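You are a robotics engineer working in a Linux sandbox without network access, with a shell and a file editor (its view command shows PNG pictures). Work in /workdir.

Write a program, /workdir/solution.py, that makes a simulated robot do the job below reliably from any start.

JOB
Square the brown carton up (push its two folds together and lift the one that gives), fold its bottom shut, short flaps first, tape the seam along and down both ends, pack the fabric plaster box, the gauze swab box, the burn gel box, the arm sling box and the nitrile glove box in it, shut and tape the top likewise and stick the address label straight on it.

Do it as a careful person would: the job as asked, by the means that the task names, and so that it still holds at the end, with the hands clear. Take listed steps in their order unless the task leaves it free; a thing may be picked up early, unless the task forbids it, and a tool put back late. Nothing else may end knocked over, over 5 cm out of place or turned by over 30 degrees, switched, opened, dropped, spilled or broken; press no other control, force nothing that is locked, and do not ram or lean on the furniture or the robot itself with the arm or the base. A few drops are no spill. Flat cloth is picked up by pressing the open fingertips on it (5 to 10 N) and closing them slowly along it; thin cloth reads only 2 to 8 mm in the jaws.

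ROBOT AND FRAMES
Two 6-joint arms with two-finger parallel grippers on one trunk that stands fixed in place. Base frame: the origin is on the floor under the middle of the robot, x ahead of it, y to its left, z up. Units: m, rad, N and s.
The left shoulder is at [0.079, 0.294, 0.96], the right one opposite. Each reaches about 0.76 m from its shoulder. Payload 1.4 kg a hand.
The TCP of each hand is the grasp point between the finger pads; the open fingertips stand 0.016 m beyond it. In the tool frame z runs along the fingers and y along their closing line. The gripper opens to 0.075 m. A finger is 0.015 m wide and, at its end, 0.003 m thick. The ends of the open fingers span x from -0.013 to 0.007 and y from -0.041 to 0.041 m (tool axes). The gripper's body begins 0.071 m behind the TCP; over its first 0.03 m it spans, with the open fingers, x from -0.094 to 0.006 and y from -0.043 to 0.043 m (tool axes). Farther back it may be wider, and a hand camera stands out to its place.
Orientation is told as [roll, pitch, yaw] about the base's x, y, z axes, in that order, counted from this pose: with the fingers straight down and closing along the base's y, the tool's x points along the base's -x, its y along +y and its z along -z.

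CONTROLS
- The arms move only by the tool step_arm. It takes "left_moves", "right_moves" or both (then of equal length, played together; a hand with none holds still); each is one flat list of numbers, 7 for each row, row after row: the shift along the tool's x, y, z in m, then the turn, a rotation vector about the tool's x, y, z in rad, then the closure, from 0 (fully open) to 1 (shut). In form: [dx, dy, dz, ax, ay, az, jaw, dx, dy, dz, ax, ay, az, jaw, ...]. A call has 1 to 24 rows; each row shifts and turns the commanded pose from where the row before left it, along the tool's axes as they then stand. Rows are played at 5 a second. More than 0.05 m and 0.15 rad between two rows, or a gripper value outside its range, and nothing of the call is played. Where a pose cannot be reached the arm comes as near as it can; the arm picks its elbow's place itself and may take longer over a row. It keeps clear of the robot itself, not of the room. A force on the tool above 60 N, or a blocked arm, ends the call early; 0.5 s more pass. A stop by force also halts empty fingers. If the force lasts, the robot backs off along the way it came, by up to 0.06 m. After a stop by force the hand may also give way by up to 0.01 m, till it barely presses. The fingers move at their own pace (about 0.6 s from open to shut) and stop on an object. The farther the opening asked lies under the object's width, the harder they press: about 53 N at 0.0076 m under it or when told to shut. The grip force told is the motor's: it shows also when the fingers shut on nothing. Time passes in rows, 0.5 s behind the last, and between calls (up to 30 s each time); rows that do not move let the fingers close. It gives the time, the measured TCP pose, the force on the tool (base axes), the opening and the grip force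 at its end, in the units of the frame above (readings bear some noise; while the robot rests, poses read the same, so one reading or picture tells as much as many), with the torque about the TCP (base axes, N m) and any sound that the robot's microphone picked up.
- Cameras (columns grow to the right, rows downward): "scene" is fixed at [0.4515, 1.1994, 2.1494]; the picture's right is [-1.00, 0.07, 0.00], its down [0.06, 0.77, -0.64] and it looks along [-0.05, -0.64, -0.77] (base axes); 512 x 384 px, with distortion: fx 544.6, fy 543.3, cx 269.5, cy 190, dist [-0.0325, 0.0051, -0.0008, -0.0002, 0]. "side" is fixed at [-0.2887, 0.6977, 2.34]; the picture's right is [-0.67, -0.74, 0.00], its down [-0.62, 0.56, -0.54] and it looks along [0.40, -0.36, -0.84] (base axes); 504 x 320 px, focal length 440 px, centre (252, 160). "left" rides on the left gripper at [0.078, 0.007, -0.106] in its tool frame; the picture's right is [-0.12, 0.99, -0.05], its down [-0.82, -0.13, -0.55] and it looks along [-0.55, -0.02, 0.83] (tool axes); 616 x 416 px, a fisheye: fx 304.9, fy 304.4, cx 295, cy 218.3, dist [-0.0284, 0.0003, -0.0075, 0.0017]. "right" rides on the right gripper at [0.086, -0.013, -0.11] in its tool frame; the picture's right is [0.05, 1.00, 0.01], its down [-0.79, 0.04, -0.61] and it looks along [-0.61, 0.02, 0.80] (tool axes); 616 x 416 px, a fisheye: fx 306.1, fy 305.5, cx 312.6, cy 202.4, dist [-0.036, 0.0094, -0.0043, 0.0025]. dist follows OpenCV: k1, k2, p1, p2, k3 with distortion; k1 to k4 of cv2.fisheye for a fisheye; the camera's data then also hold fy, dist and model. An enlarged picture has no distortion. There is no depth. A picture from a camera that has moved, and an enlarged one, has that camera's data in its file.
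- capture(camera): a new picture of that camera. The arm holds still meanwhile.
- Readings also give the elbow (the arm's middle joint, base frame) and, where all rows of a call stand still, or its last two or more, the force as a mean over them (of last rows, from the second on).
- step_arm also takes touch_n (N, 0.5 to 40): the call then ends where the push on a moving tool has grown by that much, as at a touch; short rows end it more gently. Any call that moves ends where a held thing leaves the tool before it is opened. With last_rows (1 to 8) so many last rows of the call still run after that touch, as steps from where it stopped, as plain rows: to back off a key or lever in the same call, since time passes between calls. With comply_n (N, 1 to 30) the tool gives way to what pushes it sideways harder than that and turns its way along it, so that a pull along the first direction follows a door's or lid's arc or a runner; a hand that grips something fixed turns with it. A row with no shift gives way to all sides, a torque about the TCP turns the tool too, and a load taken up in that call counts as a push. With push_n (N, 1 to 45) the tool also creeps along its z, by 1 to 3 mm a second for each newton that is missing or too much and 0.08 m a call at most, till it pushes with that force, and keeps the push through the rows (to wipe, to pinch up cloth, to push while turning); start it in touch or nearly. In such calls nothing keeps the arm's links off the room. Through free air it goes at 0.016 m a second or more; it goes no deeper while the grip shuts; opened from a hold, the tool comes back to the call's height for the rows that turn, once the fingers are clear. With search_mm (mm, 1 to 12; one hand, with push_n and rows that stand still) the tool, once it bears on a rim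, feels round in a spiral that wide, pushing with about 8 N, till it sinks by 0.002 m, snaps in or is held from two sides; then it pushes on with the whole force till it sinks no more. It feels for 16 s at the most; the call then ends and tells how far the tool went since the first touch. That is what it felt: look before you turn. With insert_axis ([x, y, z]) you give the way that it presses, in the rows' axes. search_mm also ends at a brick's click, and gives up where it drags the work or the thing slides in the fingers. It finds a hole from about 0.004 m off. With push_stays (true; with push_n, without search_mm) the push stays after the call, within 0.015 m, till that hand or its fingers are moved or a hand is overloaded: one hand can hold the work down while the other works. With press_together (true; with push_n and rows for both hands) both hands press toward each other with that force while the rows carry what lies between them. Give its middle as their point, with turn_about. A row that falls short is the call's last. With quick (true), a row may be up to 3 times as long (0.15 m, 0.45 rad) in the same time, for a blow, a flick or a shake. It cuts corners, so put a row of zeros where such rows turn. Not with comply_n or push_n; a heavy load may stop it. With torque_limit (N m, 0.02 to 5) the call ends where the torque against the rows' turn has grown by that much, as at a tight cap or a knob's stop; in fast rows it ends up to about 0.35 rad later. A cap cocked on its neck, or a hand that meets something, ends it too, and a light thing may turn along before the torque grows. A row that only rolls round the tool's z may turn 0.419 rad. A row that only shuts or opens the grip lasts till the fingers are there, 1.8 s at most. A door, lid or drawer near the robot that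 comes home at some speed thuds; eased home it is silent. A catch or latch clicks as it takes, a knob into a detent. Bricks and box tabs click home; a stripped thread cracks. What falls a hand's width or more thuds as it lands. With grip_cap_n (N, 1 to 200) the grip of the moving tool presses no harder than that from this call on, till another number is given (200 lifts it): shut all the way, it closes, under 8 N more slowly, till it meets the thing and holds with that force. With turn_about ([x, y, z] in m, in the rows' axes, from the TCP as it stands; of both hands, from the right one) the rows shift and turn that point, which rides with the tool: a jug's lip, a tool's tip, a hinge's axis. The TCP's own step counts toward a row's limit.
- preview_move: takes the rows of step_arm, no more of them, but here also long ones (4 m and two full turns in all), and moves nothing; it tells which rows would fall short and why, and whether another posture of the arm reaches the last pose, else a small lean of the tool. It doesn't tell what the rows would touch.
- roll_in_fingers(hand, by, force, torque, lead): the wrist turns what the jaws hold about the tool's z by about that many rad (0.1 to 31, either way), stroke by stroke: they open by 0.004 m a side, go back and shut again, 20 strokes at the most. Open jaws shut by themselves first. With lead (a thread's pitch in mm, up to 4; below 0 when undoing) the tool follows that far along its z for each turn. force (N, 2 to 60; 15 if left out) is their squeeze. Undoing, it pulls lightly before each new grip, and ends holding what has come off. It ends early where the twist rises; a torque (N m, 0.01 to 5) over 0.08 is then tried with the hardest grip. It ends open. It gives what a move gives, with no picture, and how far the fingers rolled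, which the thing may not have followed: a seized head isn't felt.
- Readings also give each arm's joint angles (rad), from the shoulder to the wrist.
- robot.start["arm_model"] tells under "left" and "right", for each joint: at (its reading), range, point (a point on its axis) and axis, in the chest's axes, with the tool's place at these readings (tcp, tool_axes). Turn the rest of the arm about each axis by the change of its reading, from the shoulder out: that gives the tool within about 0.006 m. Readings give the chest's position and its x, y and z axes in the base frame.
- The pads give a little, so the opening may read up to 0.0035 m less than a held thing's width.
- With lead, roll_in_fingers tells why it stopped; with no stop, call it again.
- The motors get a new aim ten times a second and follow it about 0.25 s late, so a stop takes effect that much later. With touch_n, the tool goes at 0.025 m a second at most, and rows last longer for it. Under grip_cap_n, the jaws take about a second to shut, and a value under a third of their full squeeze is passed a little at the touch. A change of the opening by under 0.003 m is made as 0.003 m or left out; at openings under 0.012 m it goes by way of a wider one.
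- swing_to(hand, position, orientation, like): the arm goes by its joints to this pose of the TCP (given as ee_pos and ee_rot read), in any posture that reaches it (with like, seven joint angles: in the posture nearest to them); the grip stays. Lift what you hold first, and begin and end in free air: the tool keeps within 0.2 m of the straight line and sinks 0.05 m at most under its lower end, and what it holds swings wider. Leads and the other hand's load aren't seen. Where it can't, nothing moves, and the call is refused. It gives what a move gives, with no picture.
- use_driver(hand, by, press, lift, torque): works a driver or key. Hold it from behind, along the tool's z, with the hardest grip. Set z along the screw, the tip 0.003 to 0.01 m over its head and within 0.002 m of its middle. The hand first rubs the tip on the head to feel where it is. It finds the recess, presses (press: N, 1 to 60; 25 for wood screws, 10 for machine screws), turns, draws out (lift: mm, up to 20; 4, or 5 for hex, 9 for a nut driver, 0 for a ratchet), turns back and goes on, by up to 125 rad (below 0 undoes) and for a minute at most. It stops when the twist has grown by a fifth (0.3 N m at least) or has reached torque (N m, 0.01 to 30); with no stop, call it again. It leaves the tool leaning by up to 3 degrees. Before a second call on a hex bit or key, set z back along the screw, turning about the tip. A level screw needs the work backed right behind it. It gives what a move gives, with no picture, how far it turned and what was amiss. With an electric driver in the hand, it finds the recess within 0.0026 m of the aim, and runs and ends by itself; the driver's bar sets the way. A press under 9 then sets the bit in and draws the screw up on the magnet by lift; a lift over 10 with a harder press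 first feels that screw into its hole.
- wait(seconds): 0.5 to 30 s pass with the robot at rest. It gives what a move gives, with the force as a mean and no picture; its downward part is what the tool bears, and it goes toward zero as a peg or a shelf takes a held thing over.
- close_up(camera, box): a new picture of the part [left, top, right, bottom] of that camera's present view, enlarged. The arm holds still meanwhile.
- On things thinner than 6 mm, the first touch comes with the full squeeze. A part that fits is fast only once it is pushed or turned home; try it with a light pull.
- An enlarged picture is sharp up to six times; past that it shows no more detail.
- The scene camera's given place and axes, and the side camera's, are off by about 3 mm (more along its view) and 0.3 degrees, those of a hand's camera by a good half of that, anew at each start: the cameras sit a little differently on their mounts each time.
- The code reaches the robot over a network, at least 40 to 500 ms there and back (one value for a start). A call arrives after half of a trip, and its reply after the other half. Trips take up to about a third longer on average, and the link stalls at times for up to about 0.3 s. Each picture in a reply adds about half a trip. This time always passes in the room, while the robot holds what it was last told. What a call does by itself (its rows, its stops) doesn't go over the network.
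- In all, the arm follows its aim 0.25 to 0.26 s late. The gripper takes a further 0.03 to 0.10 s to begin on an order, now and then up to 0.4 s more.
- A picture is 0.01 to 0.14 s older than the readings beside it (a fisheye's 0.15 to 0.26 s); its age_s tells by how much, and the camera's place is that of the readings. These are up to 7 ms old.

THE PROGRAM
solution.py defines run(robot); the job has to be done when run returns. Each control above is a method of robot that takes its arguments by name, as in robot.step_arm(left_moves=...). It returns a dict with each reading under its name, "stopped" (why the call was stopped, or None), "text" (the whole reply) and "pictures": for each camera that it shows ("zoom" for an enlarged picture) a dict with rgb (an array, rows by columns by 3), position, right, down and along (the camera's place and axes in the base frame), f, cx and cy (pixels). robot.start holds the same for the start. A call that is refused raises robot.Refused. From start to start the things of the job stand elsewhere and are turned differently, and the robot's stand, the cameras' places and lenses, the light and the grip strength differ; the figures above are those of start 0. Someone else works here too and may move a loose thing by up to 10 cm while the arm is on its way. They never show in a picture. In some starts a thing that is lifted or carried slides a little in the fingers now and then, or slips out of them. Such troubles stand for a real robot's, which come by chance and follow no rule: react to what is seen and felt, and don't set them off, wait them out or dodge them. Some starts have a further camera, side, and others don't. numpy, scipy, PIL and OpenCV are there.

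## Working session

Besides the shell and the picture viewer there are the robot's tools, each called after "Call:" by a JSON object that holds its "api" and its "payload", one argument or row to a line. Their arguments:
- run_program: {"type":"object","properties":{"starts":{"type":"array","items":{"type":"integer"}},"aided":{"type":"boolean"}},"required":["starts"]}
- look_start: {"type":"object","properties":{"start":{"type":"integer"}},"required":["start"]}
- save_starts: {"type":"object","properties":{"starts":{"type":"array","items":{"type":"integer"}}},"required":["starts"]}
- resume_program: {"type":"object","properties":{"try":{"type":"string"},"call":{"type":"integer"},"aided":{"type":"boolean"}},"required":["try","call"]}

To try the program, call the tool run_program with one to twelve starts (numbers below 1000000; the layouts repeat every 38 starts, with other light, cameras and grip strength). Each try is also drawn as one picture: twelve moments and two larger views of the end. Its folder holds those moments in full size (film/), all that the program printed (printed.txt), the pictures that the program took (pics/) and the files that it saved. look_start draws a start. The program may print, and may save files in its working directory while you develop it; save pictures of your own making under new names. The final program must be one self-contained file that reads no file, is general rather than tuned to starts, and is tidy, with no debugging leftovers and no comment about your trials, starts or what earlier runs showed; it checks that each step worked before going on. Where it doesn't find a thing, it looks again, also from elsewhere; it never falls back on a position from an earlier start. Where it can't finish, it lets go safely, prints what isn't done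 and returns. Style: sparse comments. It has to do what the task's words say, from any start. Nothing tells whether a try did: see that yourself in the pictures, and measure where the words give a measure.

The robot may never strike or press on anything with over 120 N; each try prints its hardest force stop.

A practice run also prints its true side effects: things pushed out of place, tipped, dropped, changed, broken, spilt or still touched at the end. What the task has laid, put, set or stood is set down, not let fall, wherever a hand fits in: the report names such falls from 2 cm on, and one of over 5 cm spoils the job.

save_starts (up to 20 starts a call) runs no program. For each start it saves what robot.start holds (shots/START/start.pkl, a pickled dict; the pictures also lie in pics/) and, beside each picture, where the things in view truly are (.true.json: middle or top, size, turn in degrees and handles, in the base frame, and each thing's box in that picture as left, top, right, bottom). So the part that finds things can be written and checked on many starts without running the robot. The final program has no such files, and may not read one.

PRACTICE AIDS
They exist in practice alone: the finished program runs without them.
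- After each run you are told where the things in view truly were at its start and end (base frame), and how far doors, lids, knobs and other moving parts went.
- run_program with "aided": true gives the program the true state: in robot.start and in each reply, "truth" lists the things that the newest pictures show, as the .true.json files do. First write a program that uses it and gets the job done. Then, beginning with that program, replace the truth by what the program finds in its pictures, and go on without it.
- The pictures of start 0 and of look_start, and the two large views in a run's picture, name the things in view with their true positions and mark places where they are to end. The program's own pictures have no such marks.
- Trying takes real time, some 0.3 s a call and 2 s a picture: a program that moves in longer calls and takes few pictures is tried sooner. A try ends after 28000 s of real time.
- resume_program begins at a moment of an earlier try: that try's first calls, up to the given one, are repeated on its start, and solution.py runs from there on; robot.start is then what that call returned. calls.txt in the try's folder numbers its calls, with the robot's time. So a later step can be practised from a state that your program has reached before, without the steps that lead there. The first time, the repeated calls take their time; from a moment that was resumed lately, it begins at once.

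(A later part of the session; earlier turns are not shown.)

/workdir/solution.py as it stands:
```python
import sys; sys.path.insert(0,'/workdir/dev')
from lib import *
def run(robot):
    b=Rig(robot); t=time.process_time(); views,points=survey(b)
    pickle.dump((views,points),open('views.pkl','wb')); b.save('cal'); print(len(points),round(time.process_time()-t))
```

```bash
cd /workdir && cat src/55_square.py src/60_carton.py src/65_flaps.py
```

```text
# ---------------------------------------------------------------- squaring the carton

CREASE = 0.35
TIP_THICKNESS = 0.0032


def corner_first(push, side):
    """Tool axes that lead with the front corner of one fingertip."""
    x, y, z = (ANY_AXES.mT @ push).T * vec(1, side, 1)[:, None]
    return ANY_AXES[(x > 0.15) & (y > 0.15) & (z - 0.14 * y > 0.1)]


def fold_way(hand, stages, room, shear_tilt=0.0):
    """Poses that keep a fingertip's corner in a fold. At first the other finger rests on the table and sets its height."""
    k, side = (1 - hand.side) // 2, -hand.side
    height = stages[0].folds_at()[k, 2] - stages[0].folds_at()[0, 2] + 0.0035
    gap = max(height / 0.45 - 2 * TIP_THICKNESS, 0)
    stations = []
    for stage in stages:
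        fold, opposite = stage.folds_at()[[k, 1 - k]]
        axes = corner_first(unit((opposite - fold) * (1, 1, k)), side)
        if stage is stages[0]:
            rise = side * axes[:, 2, 1]
            axes = axes[(rise > 0.3 + 0.2 * (1 - k)) & (rise < 0.6) & (axes[:, 2, 0] < -0.05)]
        near = [Block(pose(fold), (0.03,) * 3)]
        stations.append((touching(fold, axes, (0.007, side * (gap / 2 + TIP_THICKNESS), 0.016)),
                         eased(room[:1] + stage.blocks(), 0.004) + room[1:] + TRUNK))
    way, cost = best_way(hand, stations, gap, room=0.008)
    gap = max(height / (side * way[0][2, 1]) - 2 * TIP_THICKNESS, 0) * k
    return [T[:3, :3] for T in way], gap, cost


def square(rig, bench, force=14.0, slide=0.075):
    flat, room = bench.carton, bench.room()
    along = flat.T[:3, 0]
    stages = [replace(flat, T=shifted(flat.T, along * slide * (1 - max(np.cos(shear), 0))), shear=shear)
              for shear in rad([2, 32, 60, 85, 108])]
    axes, corners = {}, {}
    for k, hand in enumerate(rig.hands):
        axes[hand], gap, cost = fold_way(hand, stages, room)
        rig.grip(hand, gap)
        corners[hand] = vec(0.007, -hand.side * (hand.gap / 2 + TIP_THICKNESS), 0.016)
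        beside = touching(flat.folds_at()[k] - 0.008 * hand.side * along + 0.008 * Z, axes[hand][0], corners[hand])
        reach(rig, hand, beside, room + flat.blocks(), way=Z)

    def aims(n, force, off=0.0, down=0.0, lift=0.0):
        folds = stages[n].folds_at()
        across = unit(folds[1] - folds[0])
        return {hand: [Aim(touching(fold - off * hand.side * along + lift * Z, axes[hand][n], corners[hand]), None,
                           force * hand.side * across - down * Z, corners[hand])] for hand, fold in zip(rig.hands, folds)}

    def span():
        return norm(np.subtract(*[at(hand.T, corners[hand]) for hand in rig.hands]))

    rig.corners = corners
    rig.move(aims(0, 0, 0.008, 4), speed=0.03)
    rig.move(aims(0, 6, 0, 3), speed=0.02)
    rig.move(aims(0, force), speed=0.02)
    for n in range(1, 5):
        lever = LENGTH * WIDTH * np.sin(stages[n].shear) / norm(np.subtract(*stages[n].folds_at()))
        rig.move(aims(n, force if n == 1 else CREASE / lever, lift=0.003), speed=0.06)
    left, right = rig.hands
    last = stages[-1]
    hinge, axis = at(last.T, (LENGTH / 2, WIDTH / 2, 0)), -last.T[:3, 2]
    fold = at(right.goal.T, corners[right])

    def bent(shear, down):
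        place = hinge + turn(axis, rad(shear) - last.shear) @ (fold - hinge)
        return Aim(touching(place, axes[right][-1], corners[right]), None, -down * (Z + 0.2 * along), corners[right])

    rig.go(right, bent(115, 5), speed=0.04)
    rig.go(left, left.goal.T)
    withdraw(rig, left, room + replace(last, shear=rad(135)).blocks(), way=0.3 * Z - along)
    rig.go(right, bent(125, 4), bent(136, 5), speed=0.04, rest=12)
    rig.go(right, bent(120, 1.5), bent(105, 1), bent(90, 0), speed=0.04)
    withdraw(rig, right, room + replace(last, shear=rad(85)).blocks(), way=Z + along)


# ---------------------------------------------------------------- turning the carton

CLASP = 6.0
LEVEL_AXES = np.array([turn(Z, bearing) @ turn(Y, np.pi / 2 + dip) @ turn(Z, roll) for bearing, dip, roll
                       in product(np.arange(-2.4, 2.41, 0.12), (0, 0.09, 0.18), np.arange(24) * np.pi / 12)])


def end_wall(carton, hand):
    return max(("left", "right"), key=lambda name: carton.wall(name)[0][1, 1] * hand.side)


def clasp_way(hand, stages, spot, room):
    """Aims that press shut fingertips on an end wall from stage to stage. They hold only while the hand is about level."""
    name, stations, pushes = end_wall(stages[0], hand), [], []
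    for stage in stages:
        wall = stage.panels()[name]
        pushes.append(-wall.T[:3, 1])
        axes = LEVEL_AXES[LEVEL_AXES[:, :, 2] @ pushes[-1] > 0.4]
        corners = np.where(axes.mT @ pushes[-1] > 0, (0.007, 0.003, 0.016), (-0.008, -0.003, 0.016))
        T = touching(at(wall.T, CARD / 2 * Y) + stage.T[:3, :3] @ spot, axes, corners)
        T = T[hand.joints(T)[1] > 0.05]
        T = T[clearance(placed(T, tool_balls(0)), [wall]) > -0.0005]
        stations.append((T, room + TRUNK + stage.blocks(*WALLS)))
    way, cost = best_way(hand, stations, 0)
    return [Aim(T, 0, CLASP * push) for T, push in zip(way, pushes)], cost


def carry(rig, bench, stages, spot):
    """Take the carton through its stages between both hands; it can swing about the line between them."""
    room = bench.room()
    ways = {hand: feasible(*clasp_way(hand, stages, spot, room), "clasp the carton") for hand in rig.hands}
    for hand, way in ways.items():
        reach(rig, hand, shifted(way[0].T, -0.015 * unit(way[0].push)), room + stages[0].blocks(), 0, way=Z - way[0].push)
    rig.move({hand: [way[0].T, way[0]] for hand, way in ways.items()}, 0.04)
    for k in range(1, len(stages)):
        rig.move({hand: way[k:k + 1] for hand, way in ways.items()}, 0.06, 0.35)
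    rig.move({hand: [way[-1].T, shifted(way[-1].T, -0.015 * unit(way[-1].push))] for hand, way in ways.items()}, 0.04)
    for hand, way in ways.items():
        withdraw(rig, hand, room + stages[-1].blocks(), way=Z - way[-1].push)
    bench.find_carton(stages[-1])


def tip_over(rig, bench, start):
    """Draw the carton to a starting pose and roll it from there on to its far side."""
    carton, mouth = bench.carton, Mouth(start)
    edge = mouth.place(0, HALF_WIDTH, -2 * LONG_PIVOT - FLAP)
    stages = [resting(carton, between(carton.T, start.T, min(angle / 0.6, 1)) @ inv(start.T) @ turned(start.T, edge, mouth.along, angle), bench.table)
              for angle in rad([0, 12, 24, 36, 48, 60, 75, 90])]
    carry(rig, bench, stages, -0.055 * mouth.out @ start.T[:3, :3])


def carton_balls(carton):
    """Balls along the carton's outermost edges."""
    edges = [carton.flap(name, end) for name, end in product(WALLS, (BOTTOM, TOP))]
    return np.vstack([placed(T, string((-length / 2, 0, z), (length / 2, 0, z), 0.004, 7))
                      for T, length in edges for z in (0, FLAP)])


def rolling_way(hand, lying, standing, room):
    """Tool poses that stand a lying carton up: pinch the upper flap, lift, and roll half a turn about the slanting fingers."""
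    end = BOTTOM if standing.T[2, 2] < 0 else TOP
    name = max(WALLS, key=lambda wall: lying.wall(wall)[0][2, 1])
    best = (None, None, np.inf)
    for slant, flip in product(np.arange(-0.45, 0.46, 0.15), (0, np.pi)):
        hold = pose((0, 0, FLAP - 0.028), turn(Y, slant) @ DOWN @ turn(Z, flip))
        held = placed(inv(lying.flap(name, end, -0.2)[0] @ hold), carton_balls(lying.folded(end, **{name: -0.2})))
        ends, total = [], slant ** 2
        for carton, bends in ((lying, vec(0.25, 0.4, 0.55, 0.7, 0.85)), (standing, vec(0.25, 0.35, 0.45, 0.55, 0.65))):
            T = carton.flap(name, end, -bends)[0] @ hold
            cost = unease(hand, T, room + TRUNK, 0.05) + 4 * bends ** 2
            ends.append(T[cost.argmin()])
            total += cost.min()
        if total > min(best[2], 100):
            continue
        axes = hand.tool(np.linspace(*hand.joints(np.array(ends))[0], 13))[:, :3, :3]
        places = np.linspace(ends[0][:3, 3], ends[1][:3, 3], 13)
        for back, clear in product((0, 0.04, 0.08), (0.04, 0.08, 0.11)):
            way = pose(places - back * unit(ends[0][:3, 2] * (1, 1, 0)), axes)
            way[:, 2, 3] += np.maximum(lowest(lying) + clear - placed(way, held)[..., 2].min(axis=1), 0)
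            free = clearance(placed(way, held), room + TRUNK, 0.04).min()
            cost = total + unease(hand, way, room + TRUNK, 0).max() + 10 * (back + clear) + 10 * (1 - free / 0.04) ** 2
            if cost + 100 * (free < 0.01) < best[2]:
                best = ([ends[0], *way, ends[1]], at(lying.flap(name, end)[0], hold[:3, 3]), cost + 100 * (free < 0.01))
    return best


def stand_up(rig, bench, hand, standing):
    lying, room = bench.carton, bench.room()
    way, flap, _ = rolling_way(hand, lying, standing, room)
    before = pose(flap, way[0][:3, :3])
    reach(rig, hand, before, room + lying.blocks(), 0.06)
    rig.go(hand, Aim(between(before, way[0], 0.5), 0.03), Aim(way[0], 0.014), speed=0.03)
    print(rig.grip(hand, 0, 30))
    for k in (1, 4, 7, 10):
        rig.go(hand, *way[k:k + 3 + (k == 10)], speed=0.1, spin=0.5)
    rig.go(hand, Aim(way[-1], None, -1.5 * Z), speed=0.04)
    rig.go(hand, way[-1])
    rig.grip(hand, 0.05)
    withdraw(rig, hand, room + standing.blocks())


# ---------------------------------------------------------------- flaps

SHANK, HEEL_DIP = vec(-0.008, 0, -0.004), rad(48)


class Mouth:
    """The upper end of a standing carton as the robot faces it: its walls' names, its middle and its axes."""

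    def __init__(self, carton):
        self.end = TOP if carton.T[2, 2] > 0 else BOTTOM
        self.right, self.left = sorted(("left", "right"), key=lambda name: carton.wall(name)[0][:3, 1] @ (-0.5, 1, 0))
        self.along = unit(carton.T[:3, 0] * (1, 1, 0)) * (1 if self.left == "right" else -1)
        self.out = np.cross(self.along, Z)
        self.near, self.far = sorted(("front", "back"), key=lambda name: carton.wall(name)[0][:3, 1] @ self.out)
        self.middle = np.mean([carton.flap(name, self.end)[0][:3, 3] for name in (self.near, self.far)], axis=0) + CARD / 2 * Z
        self.carton = carton

    def place(self, along=0.0, out=0.0, up=0.0):
        return self.middle + along * self.along + out * self.out + up * Z

    def folded(self, short, near, far):
        return self.carton.folded(self.end, left=short, right=short, **{self.near: near, self.far: far})

    def flaps(self, *names):
        return [(name, self.end) for name in names or WALLS]


def dipped(direction, dip):
    return direction * np.cos(dip) - Z * np.sin(dip)


def on_flap(flap, axes, out):
    """Poses of shut fingers that bear on a flap's outer face or, reaching over it, on its edge."""
    T = touching(at(flap, (0, 0, out)), axes)
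    balls = placed(inv(flap) @ T, tool_balls(0)[np.r_[:24, len(FINGER):len(FINGER) + 24]])
    beyond = np.maximum(balls[..., 2] - FLAP, 0)
    sunk = np.where(beyond < balls[..., 3], np.sqrt(np.abs(balls[..., 3] ** 2 - beyond ** 2)) - balls[..., 1], 0).max(axis=1)
    return shifted(T, (sunk[:, None] + CARD / 2) * flap[:3, 1])[sunk < 0.035]


def feasible(way, cost, what):
    if cost >= 100:
        raise Failed("there is no room to " + what)
    return way


def fold_short_flaps(rig, bench):
    """Both at once, so that the carton stays put, and far past flat, since they spring back."""
    mouth, room = Mouth(bench.carton), bench.room()
    folds, ways = rad(np.arange(-15, 136, 15)), {}
    for hand, name in zip(rig.hands, (mouth.left, mouth.right)):
        fence = Block(pose(mouth.place(-0.1 * hand.side, 0, 0.25), aim(Z, mouth.along)), (0.2, 0.6, 0.42))
        flaps = mouth.carton.flap(name, mouth.end, folds)[0]
        stations = [(on_flap(flap, facing(-flap[:3, 1], 1.1 + max(1.2 - fold, 0)), np.interp(fold, (1.3, 2.1), (0.064, 0.044))),
                     [*room, *TRUNK, fence, *mouth.folded(fold, 0, 0).blocks(*mouth.flaps(), slack=0.006)])
                    for flap, fold in zip(flaps, folds)]
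        way = feasible(*best_way(hand, stations, 0, room=0.012), "fold the short flaps")
        ways[hand] = [Aim(T, 0, -3.5 * (fold > 0) * flap[:3, 1]) for T, flap, fold in zip(way, flaps, folds)]
    for hand, way in ways.items():
        reach(rig, hand, way[0].T, room + mouth.carton.blocks(), 0)
    rig.lead({hand: way[1:] for hand, way in ways.items()}, 3)
    rig.call("wait", seconds=10)
    rig.move({hand: [goal.T for goal in way[:3:-1]] for hand, way in ways.items()}, 0.06)
    for hand in rig.hands:
        withdraw(rig, hand, room + mouth.folded(1.3, 0, 0).blocks())
    bench.find_carton(mouth.folded(1.35, 0, 0))


def edge_way(hand, mouth, name, folds, other, obstacles):
    """Aims that bear a long flap down with the fingers lying across its edge."""
    stations, inward = [], 1 if name == mouth.near else -1
    for fold in folds:
        carton = mouth.folded(FLAT, fold, other) if inward > 0 else mouth.folded(FLAT, max(fold, other), fold)
        edge = at(carton.flap(name, mouth.end)[0], FLAP * Z)
        T = touching(edge + 0.05 * Z, facing(dipped(mouth.out, max(fold - 0.7, 0)), 0.36), SHANK)
        for _ in range(8):
            T = shifted(T, -clearance(placed(T, tool_balls(0)), [carton.panels()[name, mouth.end]])[:, None] * Z)
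        stations.append((T, obstacles + TRUNK + carton.blocks(*mouth.flaps(name, mouth.near), slack=0.01)))
    way = feasible(*best_way(hand, stations, 0, room=0.01), "fold a long flap")
    leans = np.maximum(0.38 - folds / 3, 0) * (inward > 0)
    forces = np.minimum(0.35, folds - folds[0]) / (FLAP * np.sin(folds + leans))
    return [Aim(T, 0, force * dipped(mouth.out, FLAT - lean), SHANK) for T, lean, force in zip(way, leans, forces)]


def fold_long_flaps(rig, bench, target):
    """The right hand keeps the short flaps down, with its tips and its heel, till the far flap has passed over them."""
    left, right = rig.hands
    mouth, room = Mouth(bench.carton), bench.room()

    def over_short_flaps(up):
        return touching(mouth.place(0.06, -0.024, up), aim(dipped(mouth.along, HEEL_DIP), Z), (-0.006, 0, 0.016))

    folds = rad(vec(0, 15, 30, 45, 55, 63, 70))
    flaps = mouth.carton.flap(mouth.far, mouth.end, folds)[0]
    holds = inv(flaps[0]) @ pinches(at(flaps[0], 0.058 * Z) + 0.095 * mouth.along, mouth.out, 0.06)
    costs = np.array([unease(left, flap @ holds, [*room, *TRUNK, right.obstacle(over_short_flaps(0.07 * (fold > 0.8)), 0),
                                                  *mouth.folded(1.8, 0, fold).blocks(*mouth.flaps(mouth.far))], CARD)
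                      for flap, fold in zip(flaps, folds)])
    k = np.argmin(costs[:5].sum(axis=0) + np.minimum(costs[5:], 8).sum(axis=0))
    way = feasible(flaps @ holds[k], costs[:5, k].max(), "take hold of the far flap")[costs[:, k] < 100]
    far = 0.58 * folds[len(way) - 1]
    reach(rig, left, way[0], room + mouth.carton.blocks(), 0.05)
    rig.grip(left, 0)
    reach(rig, right, over_short_flaps(0.035), room + mouth.carton.blocks(), 0, way=Z)
    rig.go(right, Aim(over_short_flaps(-0.011), 0, -1.5 * Z), speed=0.04)
    rig.go(left, *[Aim(T, 0, -3 * Z) for T in way[1:4]], speed=0.05, spin=0.3)
    begun = mouth.folded(FLAT, 0, 0.8).blocks()
    withdraw(rig, right, room + begun, way=Z)

    mouth = Mouth(bench.find_carton(mouth.folded(FLAT, 0, 0.8)))
    aims = edge_way(right, mouth, mouth.near, rad(np.arange(0, 91, 10)), 0.8, room + [left.obstacle()])
    reach(rig, right, shifted(aims[0].T, 0.012 * Z), room + begun, way=Z)
    rig.go(left, *[Aim(T, 0, -5 * Z) for T in way[4:]], speed=0.05, spin=0.3, rest=18)
    rig.go(left, Aim(way[3], 0, -3 * Z), speed=0.05)
    rig.lead({right: aims + aims[-1:],
              left: [Aim(way[3], 0, -3 * Z - goal.push * (0.6, 0.6, 0)) for goal in aims + aims[-1:]]}, 3)
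    rig.go(left, way[3])
    rig.call("wait", seconds=4)
    rig.go(right, *[goal.T for goal in aims[:3:-1]], shifted(aims[4].T, 0.03 * Z), speed=0.05)
    folded = mouth.folded(FLAT, 0.9, far)
    make_way(rig, right, room + folded.blocks())
    drag = target @ inv(bench.find_carton(folded).T)
    rig.go(left, *(between(bench.carton.T, target, np.linspace(0.2, 1, 5)) @ inv(bench.carton.T) @ left.T), speed=0.06, spin=0.3)
    rig.settle(left, 0.003)
    rig.grip(left, 0.025)
    folded = replace(folded, T=drag @ bench.carton.T)
    withdraw(rig, left, room + folded.blocks())
    bench.find_carton(folded)
```

```bash
cd /workdir && cat src/70_tape.py src/75_pack.py dev/x_label.py; cat dev/layouts.py dev/dry
```

```text
# ---------------------------------------------------------------- taping

TAB = 0.053
ASIDE = vec(1.2, 0.6, 1.2, 1.1, 0, 0)
FIRST_SLANT, LAST_SLANT, CUT_SLANT = rad(-6), rad(54), rad(30)
GUN_BALLS = np.vstack([string((-0.14, -0.017, 0), (-0.04, -0.017, 0), 0.017, 5), string((0.1, -0.04, 0), (0.125, -0.045, 0), 0.033, 2),
                       [(*(ROLL + 0.026 * turn(Z, k * np.pi / 4) @ X), 0.033) for k in range(8)]])


def gun_hold(tilt, flip=1):
    """The tool's pose on the gun's handle, with the hand's camera to the nose unless flipped."""
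    return pose((-0.05, -0.017, -0.004), aim(-Z + np.tan(tilt) * X, flip * X))


def take_gun(rig, bench, hold):
    right = rig.right
    reach(rig, right, bench.gun @ hold, bench.room() + bench.carton.blocks(), 0.06)
    rig.grip(right, 0)
    right.load = (0.48, inv(hold)[:3, 3])
    rig.go(right, shifted(bench.gun @ hold, 0.06 * Z), speed=0.05, rest=2)
    right.load = (right.weigh(right.load[1]), right.load[1])
    right.held = placed(inv(hold), GUN_BALLS)


def lay_gun(rig, bench, hold, T):
    right, room = rig.right, bench.room("red tape gun") + bench.carton.blocks()
    travel(rig, right, shifted(T @ hold, 0.04 * Z), room, speed=0.15)
    rig.go(right, T @ hold, speed=0.04)
    right.load, right.held = (0.0, np.zeros(3)), np.zeros((0, 4))
    rig.go(right, T @ hold, rest=2)
    rig.grip(right, 0.06)
    bench.gun = T
    withdraw(rig, right, room + gun_blocks(T))


class Strip:
    """A run of the tape gun over a carton's seam: up the right end, along the top and down the left end."""

    def __init__(self, rig, mouth, hold):
        self.rig, self.hand, self.mouth, self.hold = rig, rig.right, mouth, hold
        self.roller = at(inv(hold), ROLLER)
        self.normals = (-mouth.along, Z, mouth.along)
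        self.off, self.extra = np.zeros(3), np.zeros(3)

    def aim(self, along, up, slant, push=0.0):
        axes = aim(-self.mouth.out, dipped(-self.mouth.along, FLAT - slant))
        T = pose(self.mouth.place(along, 0, up) + self.off, axes) @ pose(-ROLLER) @ self.hold
        return Aim(T, 0, self.extra + push, self.roller)

    def on(self, face, place, force=0.0, lift=0.0):
        """The roller on one of the three faces, so far along the tape from the middle of the top."""
        lift += ROLLER_RADIUS
        along, up = ((-HALF - lift, place + HALF), (place, lift), (HALF + lift, HALF - place))[face]
        return self.aim(along, up, np.interp(place, (-0.07, 0.09), (FIRST_SLANT, LAST_SLANT)), -force * self.normals[face])

    def hover(self, *aims):
        self.extra = np.zeros(3)
        self.rig.go(self.hand, *[replace(goal, push=self.extra) for goal in (self.hand.goal, *aims)], speed=0.04, spin=0.3)
        self.rig.settle(self.hand, 0.002, self.roller)

    def press(self, face, place, force):
        """Roll to a place; tells whether tape came off the roll."""
        normal = self.normals[face]
        if self.rig.go(self.hand, self.on(face, place, force), speed=0.03, spin=0.3):
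            raise Failed("the tape gun was blocked")
        lacking = self.hand.lacking()
        self.extra = self.extra + 0.5 * (lacking - normal * (lacking @ normal))
        self.extra *= 2.5 / max(norm(self.extra), 2.5)
        self.off = self.off - 0.7 * normal * (self.hand.miss @ normal)
        return self.rig.hears("rip")

    def roll(self, face, start, end, force):
        """Lay tape along a face; where it stops coming off the roll, go back and press harder."""
        place, laid, tries = start, start - 0.005, 0
        while tries < 4:
            if self.press(face, place, force + 1.2 * tries):
                laid = place
            if place - laid > (0.016 if place == end else 0.028):
                tries += 1
                place = max(laid, start - 0.003 * tries)
            elif place == end:
                return True
            else:
                place = min(end, place + (0.006 if end - place < 0.04 else 0.009))
        return False


def hold_long_flaps(rig, bench):
    """Bring both long flaps down between the left hand's fingertips, and keep them there."""
    mouth, left = Mouth(bench.carton), rig.left
    aims = []
    for share in (*np.linspace(0, 1, 7), 1):
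        near, far = (at(mouth.carton.flap(*flap, share * FLAT + (1 - share) * mouth.carton.folds[flap])[0], (0, CARD / 2, 0.053))
                     for flap in mouth.flaps(mouth.near, mouth.far))
        axes = turn(mouth.along, np.arcsin(unit(near - far)[2])) @ aim(dipped(-mouth.along, 1.05), mouth.along)
        aims.append(Aim(touching((near + far) / 2 + 0.04 * mouth.along, axes), min(OPEN_WIDTH, norm(far - near)), -(1.5 + 14.5 * share) * Z))
    reach(rig, left, shifted(aims[0].T, 0.026 * Z), bench.room("red tape gun") + mouth.carton.blocks(), OPEN_WIDTH, way=Z)
    rig.lead({left: aims}, 4, True)


def brace(rig, bench, strip):
    """Press the carton on the table with the left hand, out of the way of the gun."""
    mouth, left = strip.mouth, rig.left
    gun = [rig.right.obstacle(goal.T) for goal in (rig.right.goal, strip.on(2, HALF - 0.016, lift=0.005), strip.on(2, HALF + TAB),
                                                   strip.aim(HALF + 0.016, -TAB, CUT_SLANT))]
    room = bench.room("red tape gun")
    spots = np.array(list(product((0, 0.03, 0.06), (0.02, 0.04, 0.06))))
    axes = facing(-Z, 1.2)
    T = np.vstack([touching(mouth.place(*spot, 0.002), axes) for spot in spots])
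    cost = unease(left, T, room + TRUNK + gun + mouth.carton.blocks(*mouth.flaps()), 0, 0.025) + np.repeat(12 * norm(spots), len(axes)) + T[:, 2, 2]
    T = feasible(T[cost.argmin()], cost.min(), "hold the carton")
    reach(rig, left, shifted(T, 0.008 * Z), room + mouth.carton.blocks(), 0, way=Z)
    rig.lead({left: [Aim(T, 0, -force * Z) for force in (6, 12, 18)]}, 4, True)


def let_go_of_top(rig, bench, way):
    obstacles = bench.room("red tape gun") + bench.carton.blocks()
    rig.go(rig.left, rig.left.goal.T)
    withdraw(rig, rig.left, obstacles + [rig.right.obstacle()], way=way)
    travel(rig, rig.left, rig.left.tool(ASIDE), obstacles)


def tape_seam(rig, bench, hold):
    strip = Strip(rig, Mouth(bench.carton), hold)
    travel(rig, rig.right, strip.on(0, -HALF - TAB, lift=0.04).T, bench.room("red tape gun") + bench.carton.blocks(), speed=0.15)
    hold_long_flaps(rig, bench)
    mouth = strip.mouth = Mouth(bench.find_carton(strip.mouth.folded(FLAT, FLAT, FLAT)))
    strip.hover(strip.on(0, -HALF - TAB, lift=0.004))
    strip.roll(0, -HALF - TAB, -HALF - 0.008, 5)
    strip.hover(strip.aim(-HALF - 0.014, 0.008, FIRST_SLANT), strip.aim(-HALF - 0.006, 0.017, FIRST_SLANT),
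                strip.on(1, 0.012 - HALF, lift=0.004))
    strip.roll(1, 0.012 - HALF, -0.04, 6)
    let_go_of_top(rig, bench, Z + mouth.along)
    strip.roll(1, -0.04, HALF - 0.011, 7)
    brace(rig, bench, strip)
    strip.hover(strip.on(1, HALF - 0.011, lift=0.004), strip.aim(HALF + 0.008, 0.016, LAST_SLANT),
                strip.aim(HALF + 0.017, 0.006, LAST_SLANT), strip.on(2, HALF + 0.01, lift=0.004))
    strip.roll(2, HALF + 0.01, HALF + TAB, 5)
    for slant in np.linspace(LAST_SLANT, CUT_SLANT, 5)[1:]:
        rig.go(rig.right, strip.aim(HALF + ROLLER_RADIUS, -TAB, slant, -5 * mouth.along), speed=0.03, spin=0.3)
        if rig.hears("snap"):
            break
    strip.hover(strip.aim(HALF + 0.035, -0.04, rad(45)))
    let_go_of_top(rig, bench, Z + mouth.out)


# ---------------------------------------------------------------- the boxes

BOX_GRIP, FLOOR = 9.0, -0.0965
HALF_TURNS = pose(axes=turn(Z, vec(0, np.pi)))
QUARTERS = list(product((-1, 1), repeat=2))


def box_holds(box):
    """Tool poses that hold a box across its width, in the box's frame."""
    return np.array([pose((along * box.size[0], 0, box.size[2] / 2 - 0.003), turn(Y, tilt) @ DOWN)
                     for along, tilt in product((0, 0.14, 0.28, -0.22), np.arange(-8, 4) * 0.15)])


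def box_balls(box):
    radius = box.size[2] / 2
    x, y, _ = np.maximum(box.size / 2 - 0.8 * radius, 0)
    return np.vstack([string((-x, side, 0), (x, side, 0), radius, 3) for side in (-y, y)])


def hold_costs(hand, box, places, obstacles, gap):
    """For each hold: the box's handiest pose among the places, either way round, and its cost."""
    places, holds = (np.reshape(places, (-1, 1, 4, 4)) @ HALF_TURNS).reshape(-1, 4, 4), box_holds(box)
    cost = unease(hand, places[:, None] @ holds, obstacles + TRUNK, gap)
    cost += 20 * (1 - places[:, 2, 2, None]) + 25 * np.abs(holds[:, 0, 3]) + holds[:, 0, 2] ** 2
    return places[cost.argmin(axis=0)], cost.min(axis=0)


def taking(hand, box, obstacles):
    return hold_costs(hand, box, box.T, eased(obstacles[:1], 0.01) + obstacles[1:], OPEN_WIDTH)


def laying(hand, box, mouth, slot, packed):
    """The same for one quarter of the carton's floor or, for (0, 0), across the middle on top of the packed boxes."""
    along, out = slot
    up = FLOOR + box.size[2] / 2 + (0 if along else max(other.size[2] for other in packed))
    place = mouth.place(along * (box.size[0] / 2 + 0.009), out * 0.032, up)
    if along:
        places = [pose(place + 0.024 * lean * Z, turn(Z, yaw) @ turn(mouth.along, -out * lean) @ aim(Z, mouth.along))
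                  for lean, yaw in product((0.15, 0.3), (0, -0.15, 0.15))]
    else:
        places = [pose(place + off * mouth.out, aim(Z, mouth.out)) for off in (0, -0.022, 0.022)]
    walls = [block for key, block in mouth.carton.panels().items() if key[1] != BOTTOM]
    return hold_costs(hand, box, places, eased(walls, 0.004) + eased(packed, 0.015), box.size[1] + 0.006)


def free_spots(obstacles, radius, step=0.025):
    """Places on the table top, which is the first obstacle, with so much room around them."""
    top = obstacles[0]
    height = top.corners[:, 2].max()
    spots = np.array(list(product(np.arange(0.2, 0.7, step), np.arange(-0.75, 0.75, step), [height])))
    spots = spots[np.all(np.abs(at(inv(top.T), spots))[:, :2] < vec(*top.size[:2]) / 2 - radius, axis=1)]
    return spots[np.min([block.distance(spots + 0.02 * Z) for block in obstacles[1:]], axis=0) > radius]


def restage(rig, box, wanted, obstacles, taken=()):
    """How to lay a box on a free spot from which it can be taken with one of the wanted hands and holds."""
    spots = free_spots([*obstacles, *taken], box.size[0] / 2 + 0.018) + box.size[2] / 2 * Z
    places = pose(spots[:, None], turn(Z, np.arange(24) * np.pi / 12)).reshape(-1, 4, 4)
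    holds, best = box_holds(box), (np.inf,)
    around = eased(obstacles[:1], 0.02) + obstacles[1:] + TRUNK
    for hand, (other, hold) in product(rig.hands, wanted):
        starts, costs = taking(hand, box, obstacles)
        usable = [k for k in np.argsort(costs)[:10] if costs[k] < 100]
        if usable and len(places):
            ends = places[:, None] @ HALF_TURNS
            ahead = 3 * norm(places[:, :3, 3] - box.T[:3, 3]) + unease(other, places @ hold, [], None)
            near = np.flatnonzero(ahead < np.quantile(ahead, 0.2))
            near = near[np.argsort(ahead[near] + unease(hand, ends[near, :, None] @ holds[usable], [], None).min(axis=(1, 2)))[:240:4]]
            cost = unease(hand, ends[near, :, None] @ holds[usable], around, OPEN_WIDTH, 0.025) + costs[usable]
            cost += (ahead[near] + unease(other, places[near] @ hold, [*around, *taken], OPEN_WIDTH, 0.025))[:, None, None]
            n, side, k = np.unravel_index(cost.argmin(), cost.shape)
            if cost.min() < best[0]:
                best = (cost.min(), hand, holds[usable[k]], starts[usable[k]], ends[near[n], side])
    return best[1:], best[0]


def shift_box(rig, bench, name, hand, hold, start, end):
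    box = bench.boxes[name]
    around = bench.room(name) + bench.carton.blocks()
    make_way(rig, rig.other(hand), around + [box])
    reach(rig, hand, start @ hold, around + [box], OPEN_WIDTH)
    print(name, rig.grip(hand, 0, BOX_GRIP), box.size)
    hand.held = placed(inv(hold), box_balls(box))
    withdraw(rig, hand, around, way=Z)
    reach(rig, hand, end @ hold, around, way=Z)
    rig.grip(hand, min(hand.gap + 0.009, OPEN_WIDTH))
    hand.held = np.zeros((0, 4))
    bench.boxes[name] = replace(box, T=end)
    withdraw(rig, hand, around + [bench.boxes[name]], way=Z)


def pack(rig, bench):
    loose, packed, slots = list(bench.boxes), [], QUARTERS
    while loose:
        mouth, plans = Mouth(bench.find_carton()), []
        for name, hand in product(loose, rig.hands):
            box = bench.boxes[name]
            starts, first = taking(hand, box, bench.room(name) + mouth.carton.blocks())
            for slot in slots or [(0, 0)]:
                ends, second = laying(hand, box, mouth, slot, [bench.boxes[other] for other in packed])
                k = np.argmin(np.minimum(first, 12) + second)
                cost = min(first[k], 12) + second[k] + 20 * (first.min() > 100) + 100 * box.size[1]
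                plans.append((cost, name, slot, first[k] < 12, hand, box_holds(box)[k], starts[k], ends[k]))
        cost, name, slot, direct, *how = min(plans, key=lambda plan: plan[0])
        print(name, slot, how[0].name, direct, round(cost, 1))
        feasible(how, cost, "pack the " + name)
        if direct:
            shift_box(rig, bench, name, *how)
            loose.remove(name)
            packed.append(name)
            slots = [other for other in slots if other != slot]
        else:
            how = restage(rig, bench.boxes[name], [how[:2]], bench.room(name) + mouth.carton.blocks())
            shift_box(rig, bench, name, *feasible(*how, "turn the " + name))
import sys; sys.path.insert(0,'/workdir/dev')
from lib import *
import lib
def run(robot):
    b,w,G,g0,T,H=load(robot,'079_start30','label'); L,R=b.hands; c=w.carton; ims=[]
    shape=lambda x:replace(c,T=turned(shifted(c.T,x[:3]),c.T[:3,3]+x[:3],Z,x[3])).blocks()
    v=b.snap(c.T[:3,3],.2)
    if robot:
        t=time.time(); x,s=fit([v],shape,[0,0,0,0],[.01,.01,.002,.05]); print(x,s,time.time()-t); ims+=[overlay(v,shape(x))]; c=replace(c,T=turned(shifted(c.T,x[:3]),c.T[:3,3]+x[:3],Z,x[3]))
    obs=w.room()+c.blocks(); m=Mouth(c); out=-.039
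    goal=pose(m.place(0,out),aim(Z,-m.along))
    def held(up,back=0): return shifted(turned(goal@H,at(goal,H[:3,3]),goal[:3,1],.25),up*Z+back*m.along)
    def st():
        if robot: ims.append(overlay(b.snap(goal[:3,3]+.02*Z,.11),[])); t=b.T['address label']; print(b.n,t['centre'],t['yaw'],t['tilt'],t['foot_top_z'],L.felt(),R.felt(),mm(L.miss)); grid(ims,4)
    why(L,[held(.09),held(.01)],obs)
    travel(b,L,held(.08,-.017),obs); b.settle(L); st()
    b.go(L,held(.05,-.017),speed=.03); st()
    b.go(L,held(.03,-.006),speed=.03); st()
    b.go(L,held(.012,-.001),speed=.03); st(); b.save('laid',w,G,g0,T,H,c)
    ax=facing(-Z,.7); P=touching(m.place(-.02,out),ax); cost=unease(R,P,w.room()+c.blocks(*m.flaps())+[L.obstacle()],0); P=P[cost.argmin()]; print(cost.min(),P[:3,2])
    reach(b,R,shifted(P,.015*Z),obs,0,way=Z); b.go(R,Aim(P,0,-6*Z),speed=.03); st()
    b.grip(L,.008); b.go(L,held(.012,.015),speed=.02); st()
    b.go(L,held(.015,.04),speed=.02); st()
    b.go(L,held(.06,.08),speed=.05)
    b.go(R,Aim(shifted(P,.06*m.along),0,-6*Z),speed=.03); st()
    withdraw(b,R,obs,Z); make_way(b,R,obs); st()
from lib import *
def start_truth(st):
    d={}
    for f in glob.glob(f'/workdir/shots/{st}/pics/*.true.json'):
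        j=json.load(open(f))
        for t in (j if isinstance(j,list) else j.get('things',j)): d[t['name'].replace('brown carton ','')]=t
    return d
class Fake: pass
def layout(st):
    b=Fake(); b.T=start_truth(st); b.fresh=[t['name'] for t in b.T.values()]
    try: c=true_carton(b,False)
    except Exception as e: c=None
    return b.T,c
if __name__=='__main__':
    ims=[]
    for st in range(38):
        T,c=layout(st); im=np.full((150,270,3),255,np.uint8)
        P=lambda p:(A([(0.65-A(p)[...,1])*200,(0.85-A(p)[...,0])*200]).T).astype(np.int32)
        def box(T4,size,col): cv2.fillPoly(im,[P(at(T4,A([[-.5,-.5,0],[.5,-.5,0],[.5,.5,0],[-.5,.5,0]])*size))],col)
        if c:
            for bl in c.blocks(): cv2.fillPoly(im,[cv2.convexHull(P(bl.corners))],(120,160,200))
        for n,col in zip(BOXN+['label feeder','address label','carton leaflet'],[(0,128,255),(150,150,150),(0,0,255),(160,160,0),(200,0,150),(0,0,0),(200,255,200),(230,230,230)]):
            if n in T: box(tpose(T[n]),A(T[n]['size']),col)
        if 'red tape gun' in T:
            G=tpose(T['red tape gun']); box(G@pose((-.09,-.017,0)),A([.127,.023,0]),(0,0,150)); cv2.circle(im,tuple(P(at(G,(.029,.008,0)))),11,(0,0,150),-1); box(G@pose((.11,-.035,0)),A([.08,.05,0]),(0,0,150))
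        for y in(.3,-.3): cv2.circle(im,tuple(P([.06,y])),96,(0,200,0),1)
        cv2.putText(im,str(st),(2,12),0,.45,(0,0,0),1); im[-1]=0; im[:,-1]=0; ims.append(im)
    grid(ims,5)
#!/bin/sh
cd /workdir/view && python3 -c "import sys; sys.path.insert(0,'/workdir'); import solution; solution.run(None)"
```

```bash
cd /workdir && (cd dev && python3 layouts.py) && ls runs | tail -20 && cat runs/075*/printed.txt | head -40; ls runs/077*/
```

```text
069_start30
070_start30
071_start30
072_start30
073_start30
074_start30
075_start30
076_start30
077_start30
078_start30
079_start30
080_start30
081_start16
081_start18
081_start22
081_start27
081_start31
081_start34
081_start5
081_start9
7.6911676961006465 [[-0.4, 0.4, 0.8], [-0.4, 0.4, 0.8], [-0.4, 0.4, 0.8]]
1.7750398884433474 [[0.6, 0.7, 0.4], [0.5, 0.6, 0.6], [0.5, 0.6, 0.6]]
402  c[398 -72 870] x[-0.63  0.78 -0.  ] z[-0. -0. -1.] L[-0.2 -1.8 -0.8] R[-3.  -0.9 -1.9]
406  c[398 -72 870] x[-0.63  0.78 -0.  ] z[-0. -0. -1.] L[-0.2 -1.8 -0.8] R[-1.1 -0.5 -0.8]
410  c[400 -74 871] x[-0.63  0.78 -0.01] z[ 0.01 -0.   -1.  ] L[-3.6  3.  -0.9] R[ 3.3 -5.3 -1. ]
414  c[381 -68 883] x[-0.56  0.83 -0.  ] z[-0.17 -0.11 -0.98] L[-3.1  3.  -0.8] R[ 2.3 -5.6 -2. ]
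418  c[368 -65 891] x[-0.49  0.87  0.  ] z[-0.35 -0.19 -0.92] L[-2.5  1.8 -0.9] R[ 2.4 -5.7 -0.8]
422  c[362 -66 892] x[-0.41  0.91  0.  ] z[-0.55 -0.25 -0.8 ] L[-2.2  3.  -0.9] R[ 0.3 -7.3 -1.5]
426  c[365 -63 870] x[-0.38  0.92  0.01] z[-0.92 -0.38 -0.15] L[-2.3  4.1 -1.1] R[ 0.9 -6.9 -0.2]
430  c[400 -47 867] x[-0.38  0.92  0.02] z[-0.92 -0.37 -0.15] L[-0.5  3.5 -1. ] R[ 2.3 -5.9  0.9]
434  c[442 -29 851] x[-0.38  0.93  0.03] z[-0.92 -0.37 -0.15] L[-1.4  4.6 -0.8] R[ 2.6 -5.4 -0.2]
438  c[472 -18 825] x[-0.36  0.93  0.03] z[-0.93 -0.36  0.  ] L[-1.1  4.1 -1.1] R[ 1.9 -6.6  1. ]
  ! limit left 1 2 [-0.07  0.94  1.36  1.55  1.33  1.78] -0.02
442  c[471 -18 822] x[-0.37  0.93  0.  ] z[-0.93 -0.37  0.  ] L[-0.  -0.9 -0.2] R[ 0.2 -0.4  0.6]
446  c[471 -18 822] x[-0.37  0.93  0.  ] z[-0.93 -0.37  0.  ] L[ 0.1 -0.6 -0.2] R[ 0.1 -0.4  0.6]
450  c[471 -18 822] x[-0.37  0.93  0.  ] z[-0.93 -0.37  0.  ] L[ 0.3 -0.7 -0.3] R[0.9 0.4 1. ]
CK lying 075_start30 call 455
sh=88 bb=90 fb=90 lb=89 rb=89 c[471 -18 822] x[-0.37  0.93  0.  ] z[-0.93 -0.37  0.  ] L[ 0.3 -0.7 -0.3] R[0.9 0.4 1. ]
0.0031
sh=88 bb=90 fb=90 lb=89 rb=89 c[445 -43 796] x[ 0.38 -0.93  0.  ] z[-0.  0.  1.] L[ 0.2  0.1 -0.6] R[ 0.2  0.2 -0.5]
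CK upright 075_start30 call 477
calls.txt
ck_gun.pkl
ck_short.pkl
ck_taped.pkl
film
film.png
pics
printed.txt
s_638_scene.png
s_683_scene.png
s_722_scene.png
s_736_scene.png
s_762_scene.png
s_785_scene.png
s_794_scene.png
solution.py/workdir/dev/lib.py:106: UserWarning: Optimal rotation is not uniquely or poorly defined for the given sets of vectors.
  a,w=A(a),A(w); Rm,e=Rotation.align_vectors(w-w.mean(0),a-a.mean(0)); Rm=Rm.as_matrix()
```

View /workdir/view/a.png

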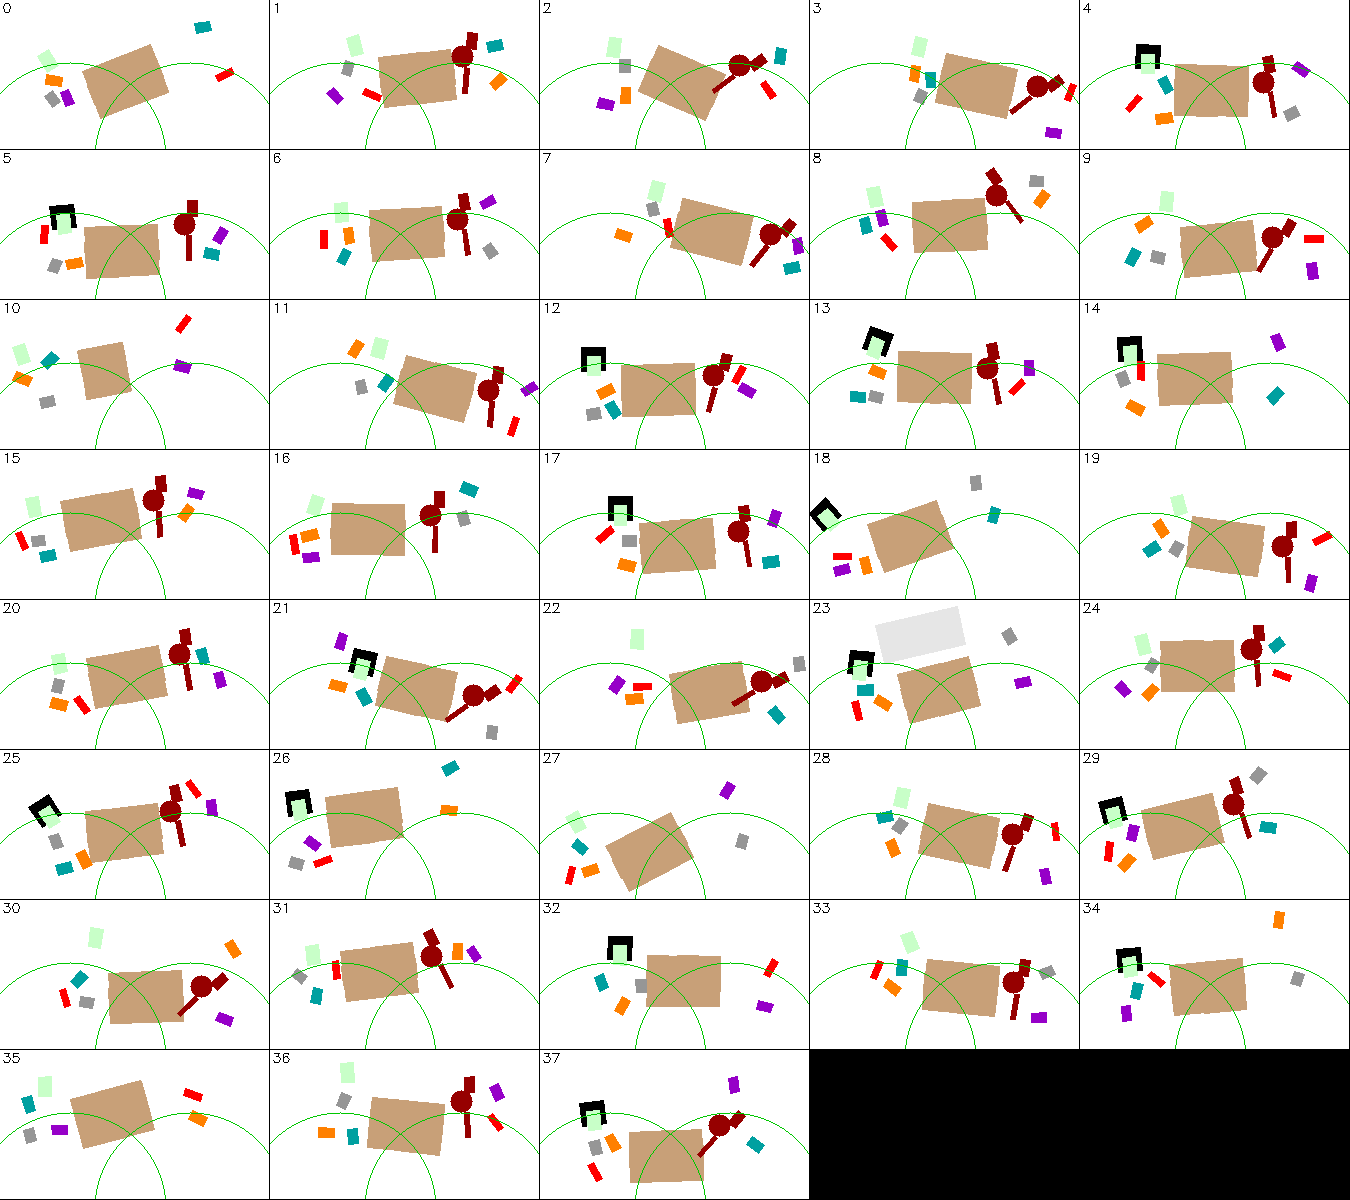

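```bash
cd /workdir && for r in 043 065 075 077 079; do echo "== $r"; tail -n +4 runs/${r}_start30/solution.py | cut -c1-260; done; cat runs/039*/printed.txt | tail -4 | cut -c1-200
```

```text
== 043
    b,w=load(robot,'039_start30','sq'); c=w.carton
    if 'carton leaflet' not in b.T: b.T['carton leaflet']=dict(name='carton leaflet',centre=[.66,-.09,.876],yaw=-95,size=[.42,.193,.265])
    for yaw in (20,30,40,50):
        s=resting(c,pose((.41,-.06,0),turn(Z,rad(yaw))@np.column_stack([Y,X,-Z])),w.table); cost=rolling_way(b.right,c,s,w.room())[2]; print(yaw,cost)
        if cost<20: break
    if robot is None: return
    travel(b,b.left,parked(b,b.left),w.room()+c.blocks())
    trace(c.T[:3,3]+0.08*Z,0.33,fn=lambda:cstate(b),after=b.n+3,w=240)
    try: stand_up(b,w,b.right,s); w.find_carton(); b.save('up',w)
    finally: untrace(6)
== 065
    b,w=load(robot,'043_start30','up'); L,R=b.hands
    w.gun=g0=tpose(b.T['red tape gun']); w.find_carton(w.carton)
    fold_short_flaps(b,w); print(cstate(b))
    tg=standing(.40,-.07,38,BOTTOM,w.table).T; tg[2,3]=w.carton.T[2,3]
    trace(lambda:w.carton.T[:3,3]+.05*Z,.22,fn=lambda:cstate(b),after=b.n+22)
    fold_long_flaps(b,w,tg); untrace(); print(cstate(b))
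    travel(b,L,parked(b,L),w.room()+w.carton.blocks())
    g=shifted(turned(g0,at(g0,HANDLE),Z,-.3),vec(.02,0,0))
    take_gun(b,w,gun_hold(.25,-1)); print(R.load); lay_gun(b,w,gun_hold(.25,-1),g)
    G=gun_hold(.2); take_gun(b,w,G); print(R.load)
    w.find_carton(w.carton); b.save('gun',w,G,g0)
== 075
def run(robot):
    b,w,G,g0=load(robot,'067_start30','taped'); L,R=b.hands; c=w.carton
    withdraw(b,R,w.room(),way=Z)
    def cw(h,st,spot,room):
        way,cost=clasp_way(h,st,spot,room); print(cost,[(a.T[:3,:3].T@unit(a.push)).round(1).tolist() for a in way[::3]]); robot or why(h,[a.T for a in way],room+TRUNK,0); return way,cost
    lib.clasp_way=cw
    trace(lambda:w.carton.T[:3,3],.3,fn=lambda:cstate(b)[29:],w=260,after=402)
    tip_over(b,w,standing(.28,-.1,24,BOTTOM,w.table))
    untrace(7); b.save('lying',w,G,g0); print(cstate(b))
    travel(b,L,parked(b,L),w.room()+w.carton.blocks())
    stand_up(b,w,R,standing(.42,-.04,12,TOP,w.table,-1)); w.find_carton(); print(cstate(b))
    b.save('upright',w,G,g0)
== 077
def run(robot):
    b,w,G,g0=load(robot,'076_start30','packed'); L,R=b.hands; c=w.carton; w.room()
    for h in b.hands: make_way(b,h,w.room()+c.blocks())
    ims=[]
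    def st(t): print(t,cstate(b)); robot and ims.append(small(b.snap(w.carton.T[:3,3],.25),330)); robot and grid(ims,5)
    fold_short_flaps(b,w); st('short'); b.save('short',w,G,g0)
    fold_long_flaps(b,w,standing(.43,-.07,35,TOP,w.table,-1).T); st('long')
    travel(b,L,L.tool(ASIDE),w.room()+w.carton.blocks())
    spot=w.gun; take_gun(b,w,G); b.save('gun',w,G,g0)
    roll=Strip.roll
    def r(s,*a): ok=roll(s,*a); print('roll',a[0],ok,b.n); st(''); return ok
    Strip.roll=r
    tape_seam(b,w,G); st('taped')
    lay_gun(b,w,G,spot)
    b.save('taped',w,G,g0)
== 079
LABEL=vec(.096,.064,.0002)
def run(robot):
    b,w,G,g0=load(robot,'077_start30','taped'); L,R=b.hands; c=w.carton; obs=w.room()+c.blocks()
    T=tpose(b.T['address label'])@pose(axes=turn(Z,np.pi/2)); p=T[:3,3]; ims=[]
    make_way(b,R,obs)
    shape=lambda x:[Block(pose(x[:3],turn(Z,x[3])),LABEL)]
    holds=A([pose((-.045,0,0),aim(dipped(turn(Z,be)@X,.1),fl*Y)) for be in np.arange(-.3,.31,.1) for fl in(1,-1)])
    cost=unease(L,T@holds,obs,.03); print(cost); H=holds[cost.argmin()]
    views=[b.snap(p,.08)]
    travel(b,L,shifted(T@H@pose((0,0,-.06)),.08*Z),obs,.04); views+=[b.snap(p,.08,'left')]
    if robot:
        t=time.time(); x,s=fit(views,shape,[*p,yaw_of(T[:,0])],[.006,.006,.004,.05]); print(x,s,time.time()-t,mm(x[:3]-p)); ims+=[overlay(v,shape(x)) for v in views]; T=shape(x)[0].T
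    def st():
        if robot: ims.append(overlay(b.snap(L.T[:3,3]+.03*L.T[:3,2],.1),[])); ims.append(overlay(b.look('left'),[])); print(b.n,b.T['address label'],L.gap,L.felt(),mm(L.T[:3,3])); grid(ims,4)
    b.go(L,T@H@pose((0,0,-.04)),T@H,speed=.05); b.settle(L,.001); st(); b.save('at',w,G,g0,T,H)
    b.grip(L,0); st()
    b.go(L,shifted(T@H,.012*Z-.015*T[:3,0]),speed=.02); st()
    b.go(L,shifted(T@H,.04*Z-.07*T[:3,0]),speed=.03); st()
    b.go(L,shifted(T@H,.08*Z-.1*T[:3,0]),speed=.03); st(); b.save('label',w,G,g0,T,H)
129 sh=69 ft=5 c[390  11 827] x[ 0.12 -0.99  0.01] z[ 0.99  0.12 -0.09] L[-3.7  0.6  8.7] R[-0.1 -3.8  1.4] e[ 19 -12  17  14   9 -15]
133 sh=67 ft=5 c[393  14 830] x[ 0.11 -0.99  0.01] z[ 0.99  0.11 -0.12] L[-4.8  0.9 10.7] R[-1.3 -4.6  2.8] e[ 13 -16  37   4   5   2]
137 sh=40  c[385  86 822] x[ 0.27 -0.96  0.  ] z[ 0.96  0.27 -0.  ] L[-0.9 -0.5  2.6] R[-0.2 -0.6  0.4] e[  3  23   6   0 -26   1]
CK up 039_start30 call 142
```

Call:
{"api": "save_starts", "payload": {
  "starts": [48,52,61,64,70,73,86,90,99,102,108,111]
}}

```text
shots/48: start.pkl, pics/000_scene.true.json, pics/000_right.true.json, pics/000_left.true.json, pics/000_side.true.json
shots/52: start.pkl, pics/000_scene.true.json, pics/000_right.true.json, pics/000_left.true.json, pics/000_side.true.json
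shots/61: start.pkl, pics/000_scene.true.json, pics/000_right.true.json, pics/000_left.true.json, pics/000_side.true.json
shots/64: start.pkl, pics/000_scene.true.json, pics/000_right.true.json, pics/000_left.true.json, pics/000_side.true.json
shots/70: start.pkl, pics/000_scene.true.json, pics/000_right.true.json, pics/000_left.true.json, pics/000_side.true.json
shots/73: start.pkl, pics/000_scene.true.json, pics/000_right.true.json, pics/000_left.true.json, pics/000_side.true.json
shots/86: start.pkl, pics/000_scene.true.json, pics/000_right.true.json, pics/000_left.true.json, pics/000_side.true.json
shots/90: start.pkl, pics/000_scene.true.json, pics/000_right.true.json, pics/000_left.true.json, pics/000_side.true.json
shots/99: start.pkl, pics/000_scene.true.json, pics/000_right.true.json, pics/000_left.true.json, pics/000_side.true.json
shots/102: start.pkl, pics/000_scene.true.json, pics/000_right.true.json, pics/000_left.true.json, pics/000_side.true.json
shots/108: start.pkl, pics/000_scene.true.json, pics/000_right.true.json, pics/000_left.true.json, pics/000_side.true.json
shots/111: start.pkl, pics/000_scene.true.json, pics/000_right.true.json, pics/000_left.true.json, pics/000_side.true.json
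```

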